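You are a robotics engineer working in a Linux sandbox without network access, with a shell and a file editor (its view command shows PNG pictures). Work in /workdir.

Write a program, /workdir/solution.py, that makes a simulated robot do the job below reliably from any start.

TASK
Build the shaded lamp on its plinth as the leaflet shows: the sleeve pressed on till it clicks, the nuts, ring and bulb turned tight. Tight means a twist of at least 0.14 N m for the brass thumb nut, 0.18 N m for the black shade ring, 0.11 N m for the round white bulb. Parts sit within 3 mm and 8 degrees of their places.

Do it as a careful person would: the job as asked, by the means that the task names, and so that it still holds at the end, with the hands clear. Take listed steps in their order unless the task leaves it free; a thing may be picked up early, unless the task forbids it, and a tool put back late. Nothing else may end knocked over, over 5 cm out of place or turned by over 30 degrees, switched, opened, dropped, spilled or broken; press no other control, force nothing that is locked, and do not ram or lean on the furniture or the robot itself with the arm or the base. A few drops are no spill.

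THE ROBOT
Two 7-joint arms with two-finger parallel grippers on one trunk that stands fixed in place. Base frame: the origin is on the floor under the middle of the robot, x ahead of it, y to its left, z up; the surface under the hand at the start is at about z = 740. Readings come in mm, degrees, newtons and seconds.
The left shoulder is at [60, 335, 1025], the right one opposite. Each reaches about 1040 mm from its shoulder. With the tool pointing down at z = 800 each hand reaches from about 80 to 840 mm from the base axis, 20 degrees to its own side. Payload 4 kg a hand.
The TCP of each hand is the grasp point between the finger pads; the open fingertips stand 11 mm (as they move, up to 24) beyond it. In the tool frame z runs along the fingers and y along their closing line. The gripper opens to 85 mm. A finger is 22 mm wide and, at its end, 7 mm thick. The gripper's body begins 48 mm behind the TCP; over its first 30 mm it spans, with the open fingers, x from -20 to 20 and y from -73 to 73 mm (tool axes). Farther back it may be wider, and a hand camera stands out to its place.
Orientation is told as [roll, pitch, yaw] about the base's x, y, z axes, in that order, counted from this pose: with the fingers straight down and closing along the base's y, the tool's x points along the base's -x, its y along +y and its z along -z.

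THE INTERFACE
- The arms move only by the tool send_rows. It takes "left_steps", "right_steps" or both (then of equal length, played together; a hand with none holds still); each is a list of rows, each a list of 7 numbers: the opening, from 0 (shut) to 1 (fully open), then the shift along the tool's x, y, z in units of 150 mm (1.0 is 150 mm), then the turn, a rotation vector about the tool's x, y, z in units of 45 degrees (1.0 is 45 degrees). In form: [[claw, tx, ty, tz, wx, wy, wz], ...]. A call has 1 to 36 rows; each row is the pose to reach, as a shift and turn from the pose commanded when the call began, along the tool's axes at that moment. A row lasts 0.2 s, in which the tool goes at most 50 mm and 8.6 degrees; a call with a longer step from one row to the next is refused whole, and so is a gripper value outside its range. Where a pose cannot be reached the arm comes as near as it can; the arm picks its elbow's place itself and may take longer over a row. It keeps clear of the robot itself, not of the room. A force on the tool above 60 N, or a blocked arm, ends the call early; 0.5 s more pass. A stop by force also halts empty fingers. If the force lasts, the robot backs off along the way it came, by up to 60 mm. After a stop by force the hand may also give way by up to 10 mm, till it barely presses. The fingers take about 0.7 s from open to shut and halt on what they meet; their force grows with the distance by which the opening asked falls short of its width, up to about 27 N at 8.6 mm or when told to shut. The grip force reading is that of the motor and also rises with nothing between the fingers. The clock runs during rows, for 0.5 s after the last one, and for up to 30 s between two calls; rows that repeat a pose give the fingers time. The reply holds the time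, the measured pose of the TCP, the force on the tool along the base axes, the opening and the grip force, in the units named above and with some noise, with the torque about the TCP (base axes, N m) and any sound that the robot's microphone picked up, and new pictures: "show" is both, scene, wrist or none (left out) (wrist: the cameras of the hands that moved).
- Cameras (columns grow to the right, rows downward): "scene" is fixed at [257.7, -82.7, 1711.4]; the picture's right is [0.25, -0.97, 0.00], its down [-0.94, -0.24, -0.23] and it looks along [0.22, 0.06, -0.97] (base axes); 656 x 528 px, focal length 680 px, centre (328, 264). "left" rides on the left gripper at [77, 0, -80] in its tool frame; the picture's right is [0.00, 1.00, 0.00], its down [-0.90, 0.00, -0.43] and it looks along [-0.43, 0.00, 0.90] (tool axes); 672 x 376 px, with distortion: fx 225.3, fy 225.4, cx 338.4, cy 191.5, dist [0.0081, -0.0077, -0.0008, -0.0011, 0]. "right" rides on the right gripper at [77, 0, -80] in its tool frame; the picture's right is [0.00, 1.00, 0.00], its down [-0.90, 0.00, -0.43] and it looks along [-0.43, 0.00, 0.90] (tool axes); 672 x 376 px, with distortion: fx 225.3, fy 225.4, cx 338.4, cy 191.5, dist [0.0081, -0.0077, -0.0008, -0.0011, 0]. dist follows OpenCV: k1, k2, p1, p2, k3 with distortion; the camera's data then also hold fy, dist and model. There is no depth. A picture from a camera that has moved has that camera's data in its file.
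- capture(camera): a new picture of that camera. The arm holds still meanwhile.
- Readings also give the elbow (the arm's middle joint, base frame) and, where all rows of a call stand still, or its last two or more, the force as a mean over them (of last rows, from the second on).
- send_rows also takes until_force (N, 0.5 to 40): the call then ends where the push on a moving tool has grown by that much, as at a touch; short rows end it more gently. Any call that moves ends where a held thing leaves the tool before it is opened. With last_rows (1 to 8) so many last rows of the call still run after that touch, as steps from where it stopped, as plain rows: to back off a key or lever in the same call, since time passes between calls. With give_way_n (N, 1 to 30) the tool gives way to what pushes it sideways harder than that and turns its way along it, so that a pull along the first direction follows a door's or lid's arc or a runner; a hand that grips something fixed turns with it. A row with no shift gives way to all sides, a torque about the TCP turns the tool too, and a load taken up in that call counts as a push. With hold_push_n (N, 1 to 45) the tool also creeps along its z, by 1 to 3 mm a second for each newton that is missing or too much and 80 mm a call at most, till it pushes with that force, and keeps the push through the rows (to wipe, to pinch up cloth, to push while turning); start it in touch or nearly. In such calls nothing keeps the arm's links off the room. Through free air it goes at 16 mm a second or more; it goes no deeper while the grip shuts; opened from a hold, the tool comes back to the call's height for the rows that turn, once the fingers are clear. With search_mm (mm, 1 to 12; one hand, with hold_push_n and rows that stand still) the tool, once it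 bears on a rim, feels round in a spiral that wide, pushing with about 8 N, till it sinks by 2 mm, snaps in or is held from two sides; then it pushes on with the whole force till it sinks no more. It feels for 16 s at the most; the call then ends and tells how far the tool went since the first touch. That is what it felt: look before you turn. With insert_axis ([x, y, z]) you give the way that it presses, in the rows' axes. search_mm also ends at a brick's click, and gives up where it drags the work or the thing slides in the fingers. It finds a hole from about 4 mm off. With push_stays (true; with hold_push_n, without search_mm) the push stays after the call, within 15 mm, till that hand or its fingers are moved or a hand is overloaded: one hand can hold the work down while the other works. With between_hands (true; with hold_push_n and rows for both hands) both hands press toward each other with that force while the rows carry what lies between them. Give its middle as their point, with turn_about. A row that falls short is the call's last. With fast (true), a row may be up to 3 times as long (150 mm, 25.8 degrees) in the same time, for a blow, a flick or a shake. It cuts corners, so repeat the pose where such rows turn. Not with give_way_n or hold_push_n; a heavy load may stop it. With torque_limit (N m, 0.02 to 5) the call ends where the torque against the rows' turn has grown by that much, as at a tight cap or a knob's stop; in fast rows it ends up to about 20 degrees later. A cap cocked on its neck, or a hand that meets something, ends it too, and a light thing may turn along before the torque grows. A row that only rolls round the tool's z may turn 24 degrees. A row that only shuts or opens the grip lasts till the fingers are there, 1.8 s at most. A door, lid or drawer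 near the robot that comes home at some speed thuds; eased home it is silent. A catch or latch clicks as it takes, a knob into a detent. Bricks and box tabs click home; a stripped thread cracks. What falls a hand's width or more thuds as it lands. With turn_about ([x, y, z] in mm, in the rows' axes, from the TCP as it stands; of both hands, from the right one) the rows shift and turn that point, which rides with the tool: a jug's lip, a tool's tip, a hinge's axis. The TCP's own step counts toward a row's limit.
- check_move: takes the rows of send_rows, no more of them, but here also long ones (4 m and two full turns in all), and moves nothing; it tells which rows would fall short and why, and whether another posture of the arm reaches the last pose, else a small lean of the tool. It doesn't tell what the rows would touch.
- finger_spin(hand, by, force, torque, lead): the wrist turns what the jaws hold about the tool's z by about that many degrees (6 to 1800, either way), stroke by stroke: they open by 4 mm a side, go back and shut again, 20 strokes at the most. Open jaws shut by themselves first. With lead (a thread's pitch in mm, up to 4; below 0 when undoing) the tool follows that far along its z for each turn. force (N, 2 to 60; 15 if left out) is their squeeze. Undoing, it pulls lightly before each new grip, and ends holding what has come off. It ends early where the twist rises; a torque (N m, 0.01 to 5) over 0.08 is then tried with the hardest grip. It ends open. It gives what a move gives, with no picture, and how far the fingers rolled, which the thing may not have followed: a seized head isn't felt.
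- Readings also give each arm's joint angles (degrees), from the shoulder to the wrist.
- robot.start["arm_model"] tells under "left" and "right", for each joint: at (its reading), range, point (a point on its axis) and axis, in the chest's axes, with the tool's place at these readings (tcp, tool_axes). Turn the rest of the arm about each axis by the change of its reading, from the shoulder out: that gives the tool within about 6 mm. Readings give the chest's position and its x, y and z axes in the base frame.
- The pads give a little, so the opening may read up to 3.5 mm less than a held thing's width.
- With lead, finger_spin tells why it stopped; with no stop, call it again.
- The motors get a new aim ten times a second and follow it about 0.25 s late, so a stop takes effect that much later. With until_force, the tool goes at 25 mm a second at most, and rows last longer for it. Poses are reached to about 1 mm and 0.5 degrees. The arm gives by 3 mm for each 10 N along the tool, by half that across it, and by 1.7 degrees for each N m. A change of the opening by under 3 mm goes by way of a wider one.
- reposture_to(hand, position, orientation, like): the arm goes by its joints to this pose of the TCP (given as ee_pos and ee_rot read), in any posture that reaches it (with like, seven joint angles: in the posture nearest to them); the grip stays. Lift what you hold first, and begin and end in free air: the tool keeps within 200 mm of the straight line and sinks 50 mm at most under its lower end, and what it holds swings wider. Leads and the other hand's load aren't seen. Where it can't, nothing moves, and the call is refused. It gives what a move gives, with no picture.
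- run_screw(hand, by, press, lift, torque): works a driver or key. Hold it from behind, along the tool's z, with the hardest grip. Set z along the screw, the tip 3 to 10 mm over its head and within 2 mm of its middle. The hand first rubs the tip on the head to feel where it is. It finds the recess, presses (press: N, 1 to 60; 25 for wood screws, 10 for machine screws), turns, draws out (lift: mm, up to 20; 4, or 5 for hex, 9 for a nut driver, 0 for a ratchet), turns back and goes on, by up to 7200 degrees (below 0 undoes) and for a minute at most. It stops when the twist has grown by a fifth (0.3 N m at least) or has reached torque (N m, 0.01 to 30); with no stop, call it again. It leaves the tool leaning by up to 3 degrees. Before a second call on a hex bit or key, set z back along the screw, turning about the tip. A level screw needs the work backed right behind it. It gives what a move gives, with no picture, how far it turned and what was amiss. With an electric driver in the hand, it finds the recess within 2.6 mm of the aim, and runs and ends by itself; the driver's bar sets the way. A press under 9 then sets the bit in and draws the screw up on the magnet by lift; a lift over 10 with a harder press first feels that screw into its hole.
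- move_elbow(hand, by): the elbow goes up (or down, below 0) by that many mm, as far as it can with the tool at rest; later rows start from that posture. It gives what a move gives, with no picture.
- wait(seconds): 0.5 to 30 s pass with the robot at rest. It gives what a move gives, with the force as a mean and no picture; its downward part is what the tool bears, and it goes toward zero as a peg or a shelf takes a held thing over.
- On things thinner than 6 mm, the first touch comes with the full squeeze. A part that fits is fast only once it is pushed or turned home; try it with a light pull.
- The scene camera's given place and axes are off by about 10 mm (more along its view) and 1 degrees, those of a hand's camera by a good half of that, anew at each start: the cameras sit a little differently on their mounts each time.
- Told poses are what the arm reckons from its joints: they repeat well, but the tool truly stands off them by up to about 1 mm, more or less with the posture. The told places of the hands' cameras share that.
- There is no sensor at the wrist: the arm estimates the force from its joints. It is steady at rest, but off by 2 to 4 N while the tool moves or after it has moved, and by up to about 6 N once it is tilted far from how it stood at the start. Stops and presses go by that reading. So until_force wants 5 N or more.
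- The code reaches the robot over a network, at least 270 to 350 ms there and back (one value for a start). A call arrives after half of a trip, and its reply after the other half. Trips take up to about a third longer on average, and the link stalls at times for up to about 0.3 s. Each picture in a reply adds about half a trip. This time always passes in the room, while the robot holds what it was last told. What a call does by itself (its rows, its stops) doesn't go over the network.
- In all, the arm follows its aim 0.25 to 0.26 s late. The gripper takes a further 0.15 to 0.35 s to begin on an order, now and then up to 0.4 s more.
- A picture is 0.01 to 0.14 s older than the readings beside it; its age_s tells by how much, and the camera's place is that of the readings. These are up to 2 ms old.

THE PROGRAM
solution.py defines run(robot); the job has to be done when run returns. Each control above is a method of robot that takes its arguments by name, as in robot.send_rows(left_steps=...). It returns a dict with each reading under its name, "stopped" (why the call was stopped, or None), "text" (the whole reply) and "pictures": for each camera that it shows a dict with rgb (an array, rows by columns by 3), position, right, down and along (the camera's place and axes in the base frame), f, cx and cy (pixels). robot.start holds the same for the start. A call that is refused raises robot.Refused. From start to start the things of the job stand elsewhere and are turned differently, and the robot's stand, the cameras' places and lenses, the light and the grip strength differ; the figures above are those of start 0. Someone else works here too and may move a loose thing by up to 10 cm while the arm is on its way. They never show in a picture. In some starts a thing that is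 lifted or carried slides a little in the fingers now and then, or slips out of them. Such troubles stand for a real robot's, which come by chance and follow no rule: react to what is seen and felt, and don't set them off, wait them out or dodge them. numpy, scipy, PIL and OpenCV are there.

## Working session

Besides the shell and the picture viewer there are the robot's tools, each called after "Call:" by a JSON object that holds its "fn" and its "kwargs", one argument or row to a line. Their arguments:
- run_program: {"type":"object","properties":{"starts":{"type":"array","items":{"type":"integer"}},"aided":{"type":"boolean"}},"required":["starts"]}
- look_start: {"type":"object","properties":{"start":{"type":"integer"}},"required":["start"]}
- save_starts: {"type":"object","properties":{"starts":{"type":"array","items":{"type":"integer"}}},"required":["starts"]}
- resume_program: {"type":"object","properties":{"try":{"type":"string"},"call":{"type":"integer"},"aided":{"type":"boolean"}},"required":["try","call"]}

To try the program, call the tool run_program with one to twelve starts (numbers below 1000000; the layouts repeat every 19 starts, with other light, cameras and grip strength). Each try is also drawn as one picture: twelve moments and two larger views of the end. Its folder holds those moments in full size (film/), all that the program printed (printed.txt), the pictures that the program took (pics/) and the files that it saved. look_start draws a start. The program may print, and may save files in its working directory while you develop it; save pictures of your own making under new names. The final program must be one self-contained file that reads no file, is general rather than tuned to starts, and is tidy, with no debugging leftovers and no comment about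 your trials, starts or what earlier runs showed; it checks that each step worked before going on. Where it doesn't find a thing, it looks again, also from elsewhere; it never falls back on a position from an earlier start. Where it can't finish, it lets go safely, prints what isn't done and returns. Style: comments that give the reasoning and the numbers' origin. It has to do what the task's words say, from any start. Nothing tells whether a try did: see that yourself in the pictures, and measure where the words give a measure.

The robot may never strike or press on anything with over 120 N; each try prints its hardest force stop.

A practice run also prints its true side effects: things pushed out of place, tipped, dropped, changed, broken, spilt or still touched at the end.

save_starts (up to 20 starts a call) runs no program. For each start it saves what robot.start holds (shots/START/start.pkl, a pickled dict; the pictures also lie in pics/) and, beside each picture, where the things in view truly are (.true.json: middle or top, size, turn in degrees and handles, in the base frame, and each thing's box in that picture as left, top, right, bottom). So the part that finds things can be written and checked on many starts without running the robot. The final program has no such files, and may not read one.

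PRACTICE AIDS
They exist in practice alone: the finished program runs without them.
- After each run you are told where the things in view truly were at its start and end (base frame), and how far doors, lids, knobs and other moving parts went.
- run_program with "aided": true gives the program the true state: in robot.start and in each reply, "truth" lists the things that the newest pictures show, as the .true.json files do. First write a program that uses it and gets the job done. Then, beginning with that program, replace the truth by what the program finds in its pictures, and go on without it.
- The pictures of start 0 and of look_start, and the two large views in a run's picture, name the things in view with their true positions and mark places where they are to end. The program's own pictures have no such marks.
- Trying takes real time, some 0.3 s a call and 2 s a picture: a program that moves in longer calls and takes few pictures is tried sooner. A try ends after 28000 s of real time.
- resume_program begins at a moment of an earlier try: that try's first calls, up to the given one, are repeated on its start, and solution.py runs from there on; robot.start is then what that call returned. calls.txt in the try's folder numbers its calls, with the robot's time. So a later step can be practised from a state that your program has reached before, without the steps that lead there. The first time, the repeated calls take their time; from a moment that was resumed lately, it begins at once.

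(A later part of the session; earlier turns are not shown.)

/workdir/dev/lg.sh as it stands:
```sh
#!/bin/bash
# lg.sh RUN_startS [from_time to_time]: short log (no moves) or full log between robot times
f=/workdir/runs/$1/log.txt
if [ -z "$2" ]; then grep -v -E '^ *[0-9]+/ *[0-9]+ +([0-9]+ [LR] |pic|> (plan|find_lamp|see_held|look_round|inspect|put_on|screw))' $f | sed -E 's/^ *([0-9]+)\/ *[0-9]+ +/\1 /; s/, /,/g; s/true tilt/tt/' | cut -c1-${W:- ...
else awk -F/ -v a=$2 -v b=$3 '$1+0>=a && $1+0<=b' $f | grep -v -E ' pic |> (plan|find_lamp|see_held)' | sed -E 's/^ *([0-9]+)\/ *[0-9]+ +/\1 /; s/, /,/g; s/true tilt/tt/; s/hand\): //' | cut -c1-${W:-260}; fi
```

```bash
cd /workdir && W=240 dev/lg.sh 048_start226 | awk '$1>=425 && $1<=800' | grep -v ' off '; W=240 dev/lg.sh 048_start226 462 478
```

```text
429 locate thumb nut (87,87) NONE 1.8s
451 locate thumb nut (137,192) [239.1,22.3,750.5] tilt 77 | err [-1.9,0.3,0.5] tt 90 1.1s
451 < plan right final False lean 40 grasp [13.5,0.0,24.1] open 40 picktilt 37 posture [12.1,63.5,-11.5,377.8] -> [316.4,-41.2,753.5] tilt 15 posture [111.0,39.9,-39.8,436.3]
475 ! pick_up the right arm fell short
475 ## The thumb nut is not on yet: the right arm fell short.
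475 > recover
476 > straighten
485 === mount thumb nut at call 221
485 > pick_up thumb nut
485 check ["right hand would fall short: row 11 (row 11: the arm would meet the robot's body; short by 6.0 mm and 1.0 degrees; another posture of the arm reaches the last pose)"]
485 check ["right hand would fall short: row 11 (row 11: the arm would meet the robot's body; short by 6.0 mm and 1.0 degrees; another posture of the arm reaches the last pose)"]
485 check ["right hand would fall short: row 11 (row 11: the arm would meet the robot's body; short by 6.0 mm and 1.0 degrees; another posture of the arm reaches the last pose)"]
485 < plan right final False lean 40 grasp [17.8,0.0,23.0] open 40 picktilt 37 posture [12.7,63.6,-11.8,377.5] -> [316.4,-41.2,753.5] tilt 15 posture [111.4,40.3,-40.3,438.4]
504 ! pick_up the right arm fell short
504 ## The thumb nut is not on yet: the right arm fell short.
504 > recover
505 > straighten
513 === mount thumb nut at call 234
513 > pick_up thumb nut
513 check ["right hand would fall short: row 11 (row 11: the arm would meet the robot's body; short by 6.0 mm and 1.0 degrees; another posture of the arm reaches the last pose)"]
513 check ["right hand would fall short: row 11 (row 11: the arm would meet the robot's body; short by 6.0 mm and 1.0 degrees; another posture of the arm reaches the last pose)"]
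513 check ["right hand would fall short: row 11 (row 11: the arm would meet the robot's body; short by 6.0 mm and 1.0 degrees; another posture of the arm reaches the last pose)"]
513 < plan right final False lean 40 grasp [17.8,0.0,23.0] open 40 picktilt 37 posture [12.7,63.6,-11.8,377.5] -> [316.4,-41.2,753.5] tilt 15 posture [111.4,40.3,-40.3,438.4]
531 ! pick_up the right arm fell short
531 ## The thumb nut is not on yet: the right arm fell short.
531 > recover
532 > straighten
541 === mount thumb nut at call 247
541 > pick_up thumb nut
541 check ["right hand would fall short: row 11 (row 11: the arm would meet the robot's body; short by 6.0 mm and 1.0 degrees; another posture of the arm reaches the last pose)"]
541 check ["right hand would fall short: row 11 (row 11: the arm would meet the robot's body; short by 6.0 mm and 1.0 degrees; another posture of the arm reaches the last pose)"]
541 check ["right hand would fall short: row 11 (row 11: the arm would meet the robot's body; short by 6.0 mm and 1.0 degrees; another posture of the arm reaches the last pose)"]
541 < plan right final False lean 40 grasp [17.8,0.0,23.0] open 40 picktilt 37 posture [12.7,63.6,-11.8,377.5] -> [316.4,-41.2,753.5] tilt 15 posture [111.4,40.3,-40.3,438.4]
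563 ! pick_up the right arm fell short
563 ## The thumb nut is not on yet: the right arm fell short.
563 > recover
564 > straighten
572 === mount thumb nut at call 260
572 > pick_up thumb nut
572 check ["right hand would fall short: row 11 (row 11: the arm would meet the robot's body; short by 10.0 mm and 1.0 degrees; another posture of the arm reaches the last pose)"]
572 check ["right hand would fall short: row 11 (row 11: the arm would meet the robot's body; short by 10.0 mm and 1.0 degrees; another posture of the arm reaches the last pose)"]
572 check ["right hand would fall short: row 11 (row 11: the arm would meet the robot's body; short by 10.0 mm and 1.0 degrees; another posture of the arm reaches the last pose)"]
572 check ["right hand would fall short: row 11 (row 11: the arm would meet the robot's body; short by 6.0 mm and 1.0 degrees; another posture of the arm reaches the last pose)"]
572 check ["right hand would fall short: row 10,11,12,13,14 (row 10: the arm would meet the robot's body; short by 19.0 mm and 2.0 degrees; another posture of the arm reaches the"]
572 check ["right hand would fall short: row 10,11,12,13,14 (row 10: the arm would meet the robot's body; short by 19.0 mm and 2.0 degrees; another posture of the arm reaches the"]
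572 check ["right hand would fall short: row 11 (row 11: the arm would meet the robot's body; short by 10.0 mm and 1.0 degrees; another posture of the arm reaches the last pose)"]
572 check ["right hand would fall short: row 11 (row 11: the arm would meet the robot's body; short by 6.0 mm and 1.0 degrees; another posture of the arm reaches the last pose)"]
572 check ["right hand would fall short: row 10,11,12,13,14 (row 10: the arm would meet the robot's body; short by 15.0 mm and 2.0 degrees; another posture of the arm reaches the"]
572 check ["right hand would fall short: row 10,11,12,13,14 (row 10: the arm would meet the robot's body; short by 15.0 mm and 2.0 degrees; another posture of the arm reaches the"]
572 check ["right hand would fall short: row 11 (row 11: the arm would meet the robot's body; short by 4.0 mm and 0.0 degrees; another posture of the arm reaches the last pose)"]
590 check ['left hand would fall short: row 8,9,10,11,13,14,15 (row 8: joint 4 at its end (1 is at the shoulder); short by 10.0 mm and 2.0 degrees; another posture of the arm r']
590 check ['left hand would fall short: row 8,9,10,11,13,14,15 (row 8: joint 4 at its end (1 is at the shoulder); short by 10.0 mm and 2.0 degrees; another posture of the arm r']
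590 check ["right hand would fall short: row 15 (row 15: the arm would meet the robot's body; short by 13.0 mm and 2.0 degrees; another posture of the arm reaches the last pose)"]
590 check ['left hand would fall short: row 8,9,10,11,13,14,15 (row 8: joint 4 at its end (1 is at the shoulder); short by 10.0 mm and 2.0 degrees; another posture of the arm r']
590 check ["right hand would fall short: row 15 (row 15: the arm would meet the robot's body; short by 13.0 mm and 2.0 degrees; another posture of the arm reaches the last pose)"]
590 check ['left hand would fall short: row 10,11,12,13,14,15,16,18,19,20,21,22,23,24,25 (row 10: joint 4 at its end (1 is at the shoulder); short by 27.0 mm and 15.0 d']
590 < plan left final False lean 50 grasp [13.5,0.0,24.6] open 40 picktilt 27 posture [-14.6,50.8,-0.8,299.2] -> [316.4,-39.6,753.5] tilt 15 posture [-119.9,50.6,-49.7,507.1]
612 locate thumb nut (87,87) [240.5,22.2,750.0] tilt 89 | err [-0.5,0.2,0.0] tt 90 1.1s
612 check ["left hand would fall short: row 3,4,5 (row 3: the arm would meet the robot's body; short by 18.0 mm and 0.0 degrees; another posture of the arm reaches the last pose)"]
612 check ["left hand would fall short: row 3,4,5,6 (row 3: the arm would meet the robot's body; short by 18.0 mm and 0.0 degrees; another posture of the arm reaches the last pose"]
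612 check ["left hand would fall short: row 3,4,5,6,7,8,9,10,11,12,13,14,15,16,17 (row 3: the arm would meet the robot's body; short by 18.0 mm and 0.0 degrees; another"]
612 check ["left hand would fall short: row 3,4,5,6,7,8,9,10,11,12,13,14,15,16,17 (row 3: the arm would meet the robot's body; short by 18.0 mm and 0.0 degrees; another"]
628 check ["right hand would fall short: row 15 (row 15: the arm would meet the robot's body; short by 35.0 mm and 5.0 degrees; another posture of the arm reaches the last pose)"]
628 check ["right hand would fall short: row 15 (row 15: the arm would meet the robot's body; short by 35.0 mm and 5.0 degrees; another posture of the arm reaches the last pose)"]
628 check ["right hand would fall short: row 15 (row 15: the arm would meet the robot's body; short by 28.0 mm and 4.0 degrees; another posture of the arm reaches the last pose)"]
628 check ["right hand would fall short: row 15 (row 15: the arm would meet the robot's body; short by 28.0 mm and 4.0 degrees; another posture of the arm reaches the last pose)"]
628 check ['left hand would fall short: row 8,9,10,11,12,13,14,15,16,17 (row 8: joint 4 at its end (1 is at the shoulder); short by 20.0 mm and 3.0 degrees; another posture ']
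628 < plan left final False lean 60 grasp [19.9,0.0,19.5] open 40 picktilt 29 posture [-12.4,53.1,0.0,296.9] -> [316.4,-39.6,754.1] tilt 15 posture [-129.4,58.9,-55.2,531.8]
640 locate thumb nut (87,87) [240.8,21.8,750.2] tilt 91 | err [-0.2,-0.2,0.2] tt 90 0.9s
640 check ["left hand would fall short: row 4 (row 4: the arm would meet the robot's body; short by 27.0 mm and 0.0 degrees; another posture of the arm reaches the last pose)"]
654 check ["right hand would fall short: row 14,15,16 (row 14: the arm would meet the robot's body; short by 9.0 mm and 1.0 degrees; another posture of the arm reaches the last pos"]
654 check ["right hand would fall short: row 14,15,16 (row 14: the arm would meet the robot's body; short by 9.0 mm and 1.0 degrees; another posture of the arm reaches the last pos"]
654 check ['left hand would fall short: row 8,9,10,11,12,13,14,15,16 (row 8: joint 4 at its end (1 is at the shoulder); short by 40.0 mm and 7.0 degrees; another posture of t']
654 check ['left hand would fall short: row 7,8,9,10,11,12,13,14,15,16 (row 7: joint 4 at its end (1 is at the shoulder); short by 8.0 mm and 1.0 degrees; another posture of']
654 check ["right hand would fall short: row 14,15,16 (row 14: the arm would meet the robot's body; short by 9.0 mm and 1.0 degrees; another posture of the arm reaches the last pos"]
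654 check ["right hand would fall short: row 14,15,16 (row 14: the arm would meet the robot's body; short by 9.0 mm and 1.0 degrees; another posture of the arm reaches the last pos"]
654 check ['left hand would fall short: row 7,8,9,10,11,12,13,14,15,16 (row 7: joint 4 at its end (1 is at the shoulder); short by 8.0 mm and 1.0 degrees; another posture of']
654 check ['left hand would fall short: row 8,9,10,11,12,13,14,15,16 (row 8: joint 4 at its end (1 is at the shoulder); short by 40.0 mm and 7.0 degrees; another posture of t']
654 check ["right hand would fall short: row 14,15,16 (row 14: the arm would meet the robot's body; short by 9.0 mm and 1.0 degrees; another posture of the arm reaches the last pos"]
654 check ["right hand would fall short: row 14,15,16 (row 14: the arm would meet the robot's body; short by 9.0 mm and 1.0 degrees; another posture of the arm reaches the last pos"]
654 check ['left hand would fall short: row 8,9,10,11,12,13,14,15,16 (row 8: joint 4 at its end (1 is at the shoulder); short by 40.0 mm and 7.0 degrees; another posture of t']
654 check ["right hand would fall short: row 14,15,16 (row 14: the arm would meet the robot's body; short by 9.0 mm and 1.0 degrees; another posture of the arm reaches the last pos"]
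654 check ["right hand would fall short: row 14,15,16 (row 14: the arm would meet the robot's body; short by 9.0 mm and 1.0 degrees; another posture of the arm reaches the last pos"]
654 check ['left hand would fall short: row 8,9,10,11,12,13,14,15,16 (row 8: joint 4 at its end (1 is at the shoulder); short by 40.0 mm and 7.0 degrees; another posture of t']
654 check ['left hand would fall short: row 8,9,10,11,12,13,14,15,16 (row 8: joint 4 at its end (1 is at the shoulder); short by 40.0 mm and 7.0 degrees; another posture of t']
654 check ["right hand would fall short: row 14,15,16 (row 14: the arm would meet the robot's body; short by 9.0 mm and 1.0 degrees; another posture of the arm reaches the last pos"]
654 check ["right hand would fall short: row 14,15,16 (row 14: the arm would meet the robot's body; short by 9.0 mm and 1.0 degrees; another posture of the arm reaches the last pos"]
654 check ['left hand would fall short: row 8,9,10,11,12,13,14,15,16 (row 8: joint 4 at its end (1 is at the shoulder); short by 40.0 mm and 7.0 degrees; another posture of t']
654 < plan left final False lean 60 grasp [19.9,0.0,19.5] open 40 picktilt 31 posture [-9.3,55.1,2.9,287.4] -> [316.4,-39.6,754.1] tilt 15 posture [-129.4,58.9,-55.2,531.8]
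680 locate thumb nut (87,87) [239.9,21.6,751.3] tilt 91 | err [-1.1,-0.4,1.3] tt 90 1.2s
680 check ["left hand would fall short: row 3,4,5,10 (row 3: the arm would meet the robot's body; short by 7.0 mm and 0.0 degrees; another posture of the arm reaches the last pose"]
680 check ["left hand would fall short: row 3,4,5,6,7,8,9,10,11,12,13,14,15,16,17 (row 3: the arm would meet the robot's body; short by 9.0 mm and 0.0 degrees; another "]
680 check ["left hand would fall short: row 3,4,5,6,7,8,9,10,11,12,13,14,15,16,17 (row 3: the arm would meet the robot's body; short by 7.0 mm and 0.0 degrees; another "]
680 check ["left hand would fall short: row 3,4,5,6,7,8,9,10,11,12,13,14,15,16,17 (row 3: the arm would meet the robot's body; short by 9.0 mm and 0.0 degrees; another "]
698 check ["right hand would fall short: row 14,15,16 (row 14: the arm would meet the robot's body; short by 9.0 mm and 1.0 degrees; another posture of the arm reaches the last pos"]
698 check ["right hand would fall short: row 14,15,16 (row 14: the arm would meet the robot's body; short by 9.0 mm and 1.0 degrees; another posture of the arm reaches the last pos"]
698 check ["right hand would fall short: row 14,15,16 (row 14: the arm would meet the robot's body; short by 8.0 mm and 1.0 degrees; another posture of the arm reaches the last pos"]
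698 check ["right hand would fall short: row 14,15,16 (row 14: the arm would meet the robot's body; short by 8.0 mm and 1.0 degrees; another posture of the arm reaches the last pos"]
698 check ['left hand would fall short: row 8,9,10,11,12,13,14,15 (row 8: joint 4 at its end (1 is at the shoulder); short by 38.0 mm and 6.0 degrees; another posture of the a']
698 check ['left hand would fall short: row 8,9,10,11,12,13,14,15 (row 8: joint 4 at its end (1 is at the shoulder); short by 39.0 mm and 7.0 degrees; another posture of the a']
698 check ['left hand would fall short: row 8,9,10,11,12,13,14,15 (row 8: joint 4 at its end (1 is at the shoulder); short by 38.0 mm and 6.0 degrees; another posture of the a']
698 check ['left hand would fall short: row 8,9,10,11,12,13,14,15 (row 8: joint 4 at its end (1 is at the shoulder); short by 39.0 mm and 7.0 degrees; another posture of the a']
698 check ['left hand would fall short: row 8,9,10,11,12,13,14,15 (row 8: joint 4 at its end (1 is at the shoulder); short by 39.0 mm and 7.0 degrees; another posture of the a']
698 check ["right hand would fall short: row 14,15,16 (row 14: the arm would meet the robot's body; short by 8.0 mm and 1.0 degrees; another posture of the arm reaches the last pos"]
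698 check ["right hand would fall short: row 14,15,16 (row 14: the arm would meet the robot's body; short by 8.0 mm and 1.0 degrees; another posture of the arm reaches the last pos"]
698 check ['left hand would fall short: row 8,9,10,11,12,13,14,15 (row 8: joint 4 at its end (1 is at the shoulder); short by 39.0 mm and 7.0 degrees; another posture of the a']
698 check ['left hand would fall short: row 8,9,10,11,12,13,14,15 (row 8: joint 4 at its end (1 is at the shoulder); short by 39.0 mm and 7.0 degrees; another posture of the a']
698 check ['left hand would fall short: row 8,9,10,11,12,13,14,15 (row 8: joint 4 at its end (1 is at the shoulder); short by 38.0 mm and 6.0 degrees; another posture of the a']
698 check ["right hand would fall short: row 14,15,16 (row 14: the arm would meet the robot's body; short by 8.0 mm and 1.0 degrees; another posture of the arm reaches the last pos"]
698 check ["right hand would fall short: row 14,15,16 (row 14: the arm would meet the robot's body; short by 8.0 mm and 1.0 degrees; another posture of the arm reaches the last pos"]
698 check ["right hand would fall short: row 14,15,16 (row 14: the arm would meet the robot's body; short by 9.0 mm and 1.0 degrees; another posture of the arm reaches the last pos"]
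698 check ["right hand would fall short: row 14,15,16 (row 14: the arm would meet the robot's body; short by 9.0 mm and 1.0 degrees; another posture of the arm reaches the last pos"]
698 check ['left hand would fall short: row 8,9,10,11,12,13,14,15 (row 8: joint 4 at its end (1 is at the shoulder); short by 39.0 mm and 7.0 degrees; another posture of the a']
698 check ['left hand would fall short: row 8,9,10,11,12,13,14,15 (row 8: joint 4 at its end (1 is at the shoulder); short by 38.0 mm and 6.0 degrees; another posture of the a']
698 < plan None
717 ! pick_up neither hand can get at the thumb nut
717 ## The thumb nut is not on yet: neither hand can get at the thumb nut.
717 > recover
717 > straighten
722 > make_room thumb nut
722 > pick_up sleeve
722 < plan left final False lean 20 grasp [5.1,0.0,45.1] open 57 picktilt 10 posture [-100.3,41.4,-26.0,319.6] -> [305.0,-40.4,752.0] tilt 0 posture [-97.8,43.1,-42.6,474.6]
733 locate sleeve (87,87) [230.9,120.3,765.2] tilt 18 | err [-0.1,-0.7,0.2] tt 19 0.9s
733 < plan left final False lean 20 grasp [5.1,0.0,45.1] open 57 picktilt 10 posture [-100.5,41.3,-27.2,325.0] -> [305.0,-40.4,752.0] tilt 0 posture [-97.8,43.1,-42.6,474.6]
744 > set_down
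747 < see_held moved [-0.0,0.3,0.7] 0.0deg shares [0.74,0.47,0.54,0.58] [304.1,-40.2,791.3] tilt 0 | err [0.1,-0.2,-0.7] tt 1
754 === mount thumb nut at call 375
754 > pick_up thumb nut
767 check ["right hand would fall short: row 14,15,16 (row 14: the arm would meet the robot's body; short by 9.0 mm and 1.0 degrees; another posture of the arm reaches the last pos"]
767 check ['left hand would fall short: row 11,12,13,14,15,16,17,19,20,21,22,23,24,25,26 (row 11: joint 4 at its end (1 is at the shoulder); short by 22.0 mm and 12.0 d']
767 check ["right hand would fall short: row 14,15,16 (row 14: the arm would meet the robot's body; short by 8.0 mm and 1.0 degrees; another posture of the arm reaches the last pos"]
767 check ['left hand would fall short: row 11,12,13,14,15,16,17,20,21,22,23,24,25,26 (row 11: joint 4 at its end (1 is at the shoulder); short by 22.0 mm and 12.0 degre']
767 check ["right hand would fall short: row 14,15,16 (row 14: the arm would meet the robot's body; short by 9.0 mm and 1.0 degrees; another posture of the arm reaches the last pos"]
767 check ['left hand would fall short: row 11,12,13,14,15,16,17,19,20 (row 11: joint 4 at its end (1 is at the shoulder); short by 22.0 mm and 12.0 degrees; another posture ']
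767 check ["right hand would fall short: row 14,15,16 (row 14: the arm would meet the robot's body; short by 8.0 mm and 1.0 degrees; another posture of the arm reaches the last pos"]
767 check ['left hand would fall short: row 11,12,13,14,15,16,17,20,21 (row 11: joint 4 at its end (1 is at the shoulder); short by 22.0 mm and 12.0 degrees; another posture ']
767 check ["right hand would fall short: row 14,15,16 (row 14: the arm would meet the robot's body; short by 9.0 mm and 1.0 degrees; another posture of the arm reaches the last pos"]
767 check ['left hand would fall short: row 11,12,13,14,15,16,17,19,20,21,22,23,24,25,26 (row 11: joint 4 at its end (1 is at the shoulder); short by 22.0 mm and 12.0 d']
767 check ["right hand would fall short: row 14,15,16 (row 14: the arm would meet the robot's body; short by 8.0 mm and 1.0 degrees; another posture of the arm reaches the last pos"]
767 check ['left hand would fall short: row 11,12,13,14,15,16,17,20,21,22,23,24,25,26 (row 11: joint 4 at its end (1 is at the shoulder); short by 22.0 mm and 12.0 degre']
767 check ["right hand would fall short: row 14,15,16 (row 14: the arm would meet the robot's body; short by 8.0 mm and 1.0 degrees; another posture of the arm reaches the last pos"]
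767 check ['left hand would fall short: row 11,12,13,14,15,16,17,20,21,22,23,24,25,26 (row 11: joint 4 at its end (1 is at the shoulder); short by 22.0 mm and 12.0 degre']
767 check ["right hand would fall short: row 14,15,16 (row 14: the arm would meet the robot's body; short by 8.0 mm and 1.0 degrees; another posture of the arm reaches the last pos"]
767 check ['left hand would fall short: row 11,12,13,14,15,16,17,20,21 (row 11: joint 4 at its end (1 is at the shoulder); short by 22.0 mm and 12.0 degrees; another posture ']
767 check ["right hand would fall short: row 14,15,16 (row 14: the arm would meet the robot's body; short by 8.0 mm and 1.0 degrees; another posture of the arm reaches the last pos"]
767 check ["right hand would fall short: row 14,15,16 (row 14: the arm would meet the robot's body; short by 9.0 mm and 1.0 degrees; another posture of the arm reaches the last pos"]
767 check ['left hand would fall short: row 11,12,13,14,15,16,17,20,21,22,23,24,25,26 (row 11: joint 4 at its end (1 is at the shoulder); short by 22.0 mm and 12.0 degre']
767 check ['left hand would fall short: row 11,12,13,14,15,16,17,19,20,21,22,23,24,25,26 (row 11: joint 4 at its end (1 is at the shoulder); short by 22.0 mm and 12.0 d']
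767 check ["right hand would fall short: row 14,15,16 (row 14: the arm would meet the robot's body; short by 8.0 mm and 1.0 degrees; another posture of the arm reaches the last pos"]
767 check ["right hand would fall short: row 14,15,16 (row 14: the arm would meet the robot's body; short by 9.0 mm and 1.0 degrees; another posture of the arm reaches the last pos"]
767 check ['left hand would fall short: row 11,12,13,14,15,16,17,20,21 (row 11: joint 4 at its end (1 is at the shoulder); short by 22.0 mm and 12.0 degrees; another posture ']
767 < plan left final False lean 70 grasp [17.0,0.0,22.7] open 40 picktilt 21 posture [-24.7,44.4,-2.7,304.0] -> [331.3,-104.7,753.5] tilt 15 posture [-130.5,70.8,-59.4,596.8]
795 locate thumb nut (87,87) [240.5,21.7,750.5] tilt 90 | err [-0.5,-0.3,0.5] tt 90 1.0s
465 212 R 1  [298.1,-90.5,919.1] [-10.0,-5.1,169.8] F [-0.7,-0.6,1.5] Tz -0.1 w 40.0 0.0 j [44,-64]  
470 213 R 21  [203.6,-46.4,828.9] [17.8,-25.1,-39.4] F [-1.3,-0.1,1.8] Tz 0.01 w 40.0 0.0 j [65,-19]  
472 214 R 4  [187.4,-38.7,813.4] [2.1,-35.7,-9.1] F [-1.0,0.4,1.4] Tz -0.06 w 40.0 0.1 j [74,0]  ["right hand out of reach,approached as far as the arm can: row 4 (row 4: the arm would meet the robot's body; short by 2.0 mm and 3.0 degrees)
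472 off [1.8,-1.1,1.4]
474 216 R 4  [188.5,-27.5,814.9] [2.1,-35.7,-9.3] F [-0.8,-0.6,1.3] Tz -0.02 w 40.0 0.0 j [73,2]  ["right hand out of reach,approached as far as the arm can: row 1 (row 1: the arm would meet the robot's body; short by 22.0 mm and 0.0 degree
474 off [-10.2,-119.2,-6.8]
475 218 R 2  [188.5,-27.7,814.8] [2.2,-35.7,-9.2] F [-0.6,-0.6,1.1] Tz 0.03 w 40.0 0.2 j [73,2]  ["right hand out of reach,approached as far as the arm can: row 1 (row 1: the arm would meet the robot's body; short by 27.0 mm and 1.0 degrees
475 off [-3.7,-54.7,2.8]
475 ! pick_up the right arm fell short
475 ## The thumb nut is not on yet: the right arm fell short.
475 > recover
476 219 R 1  [188.5,-27.7,814.8] [2.2,-35.7,-9.2] F [-0.8,-0.4,1.0] Tz -0.01 w 40.0 0.0 j [73,2]  
476 > straighten
477 220 R 8  [188.4,-27.8,815.6] [2.2,-35.7,-9.3] F [-0.9,-0.8,1.4] Tz 0.01 w 40.0 0.1 j [73,2]  ["right hand out of reach,approached as far as the arm can: row 1 (row 1: the arm would meet the robot's body; short by 22.0 mm and 0.0 degrees
477 off [-0.1,-0.1,-184.4]
```

```bash
cd /workdir && ls && wc -l dev/src/*.py
```

```text
dev
pics
runs
shots
solution.py
start0
w
  252 dev/src/a_geo.py
   67 dev/src/b_shapes.py
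  219 dev/src/c_view.py
  239 dev/src/d_find.py
  218 dev/src/e_arm.py
  703 dev/src/f_job.py
 1698 total
```

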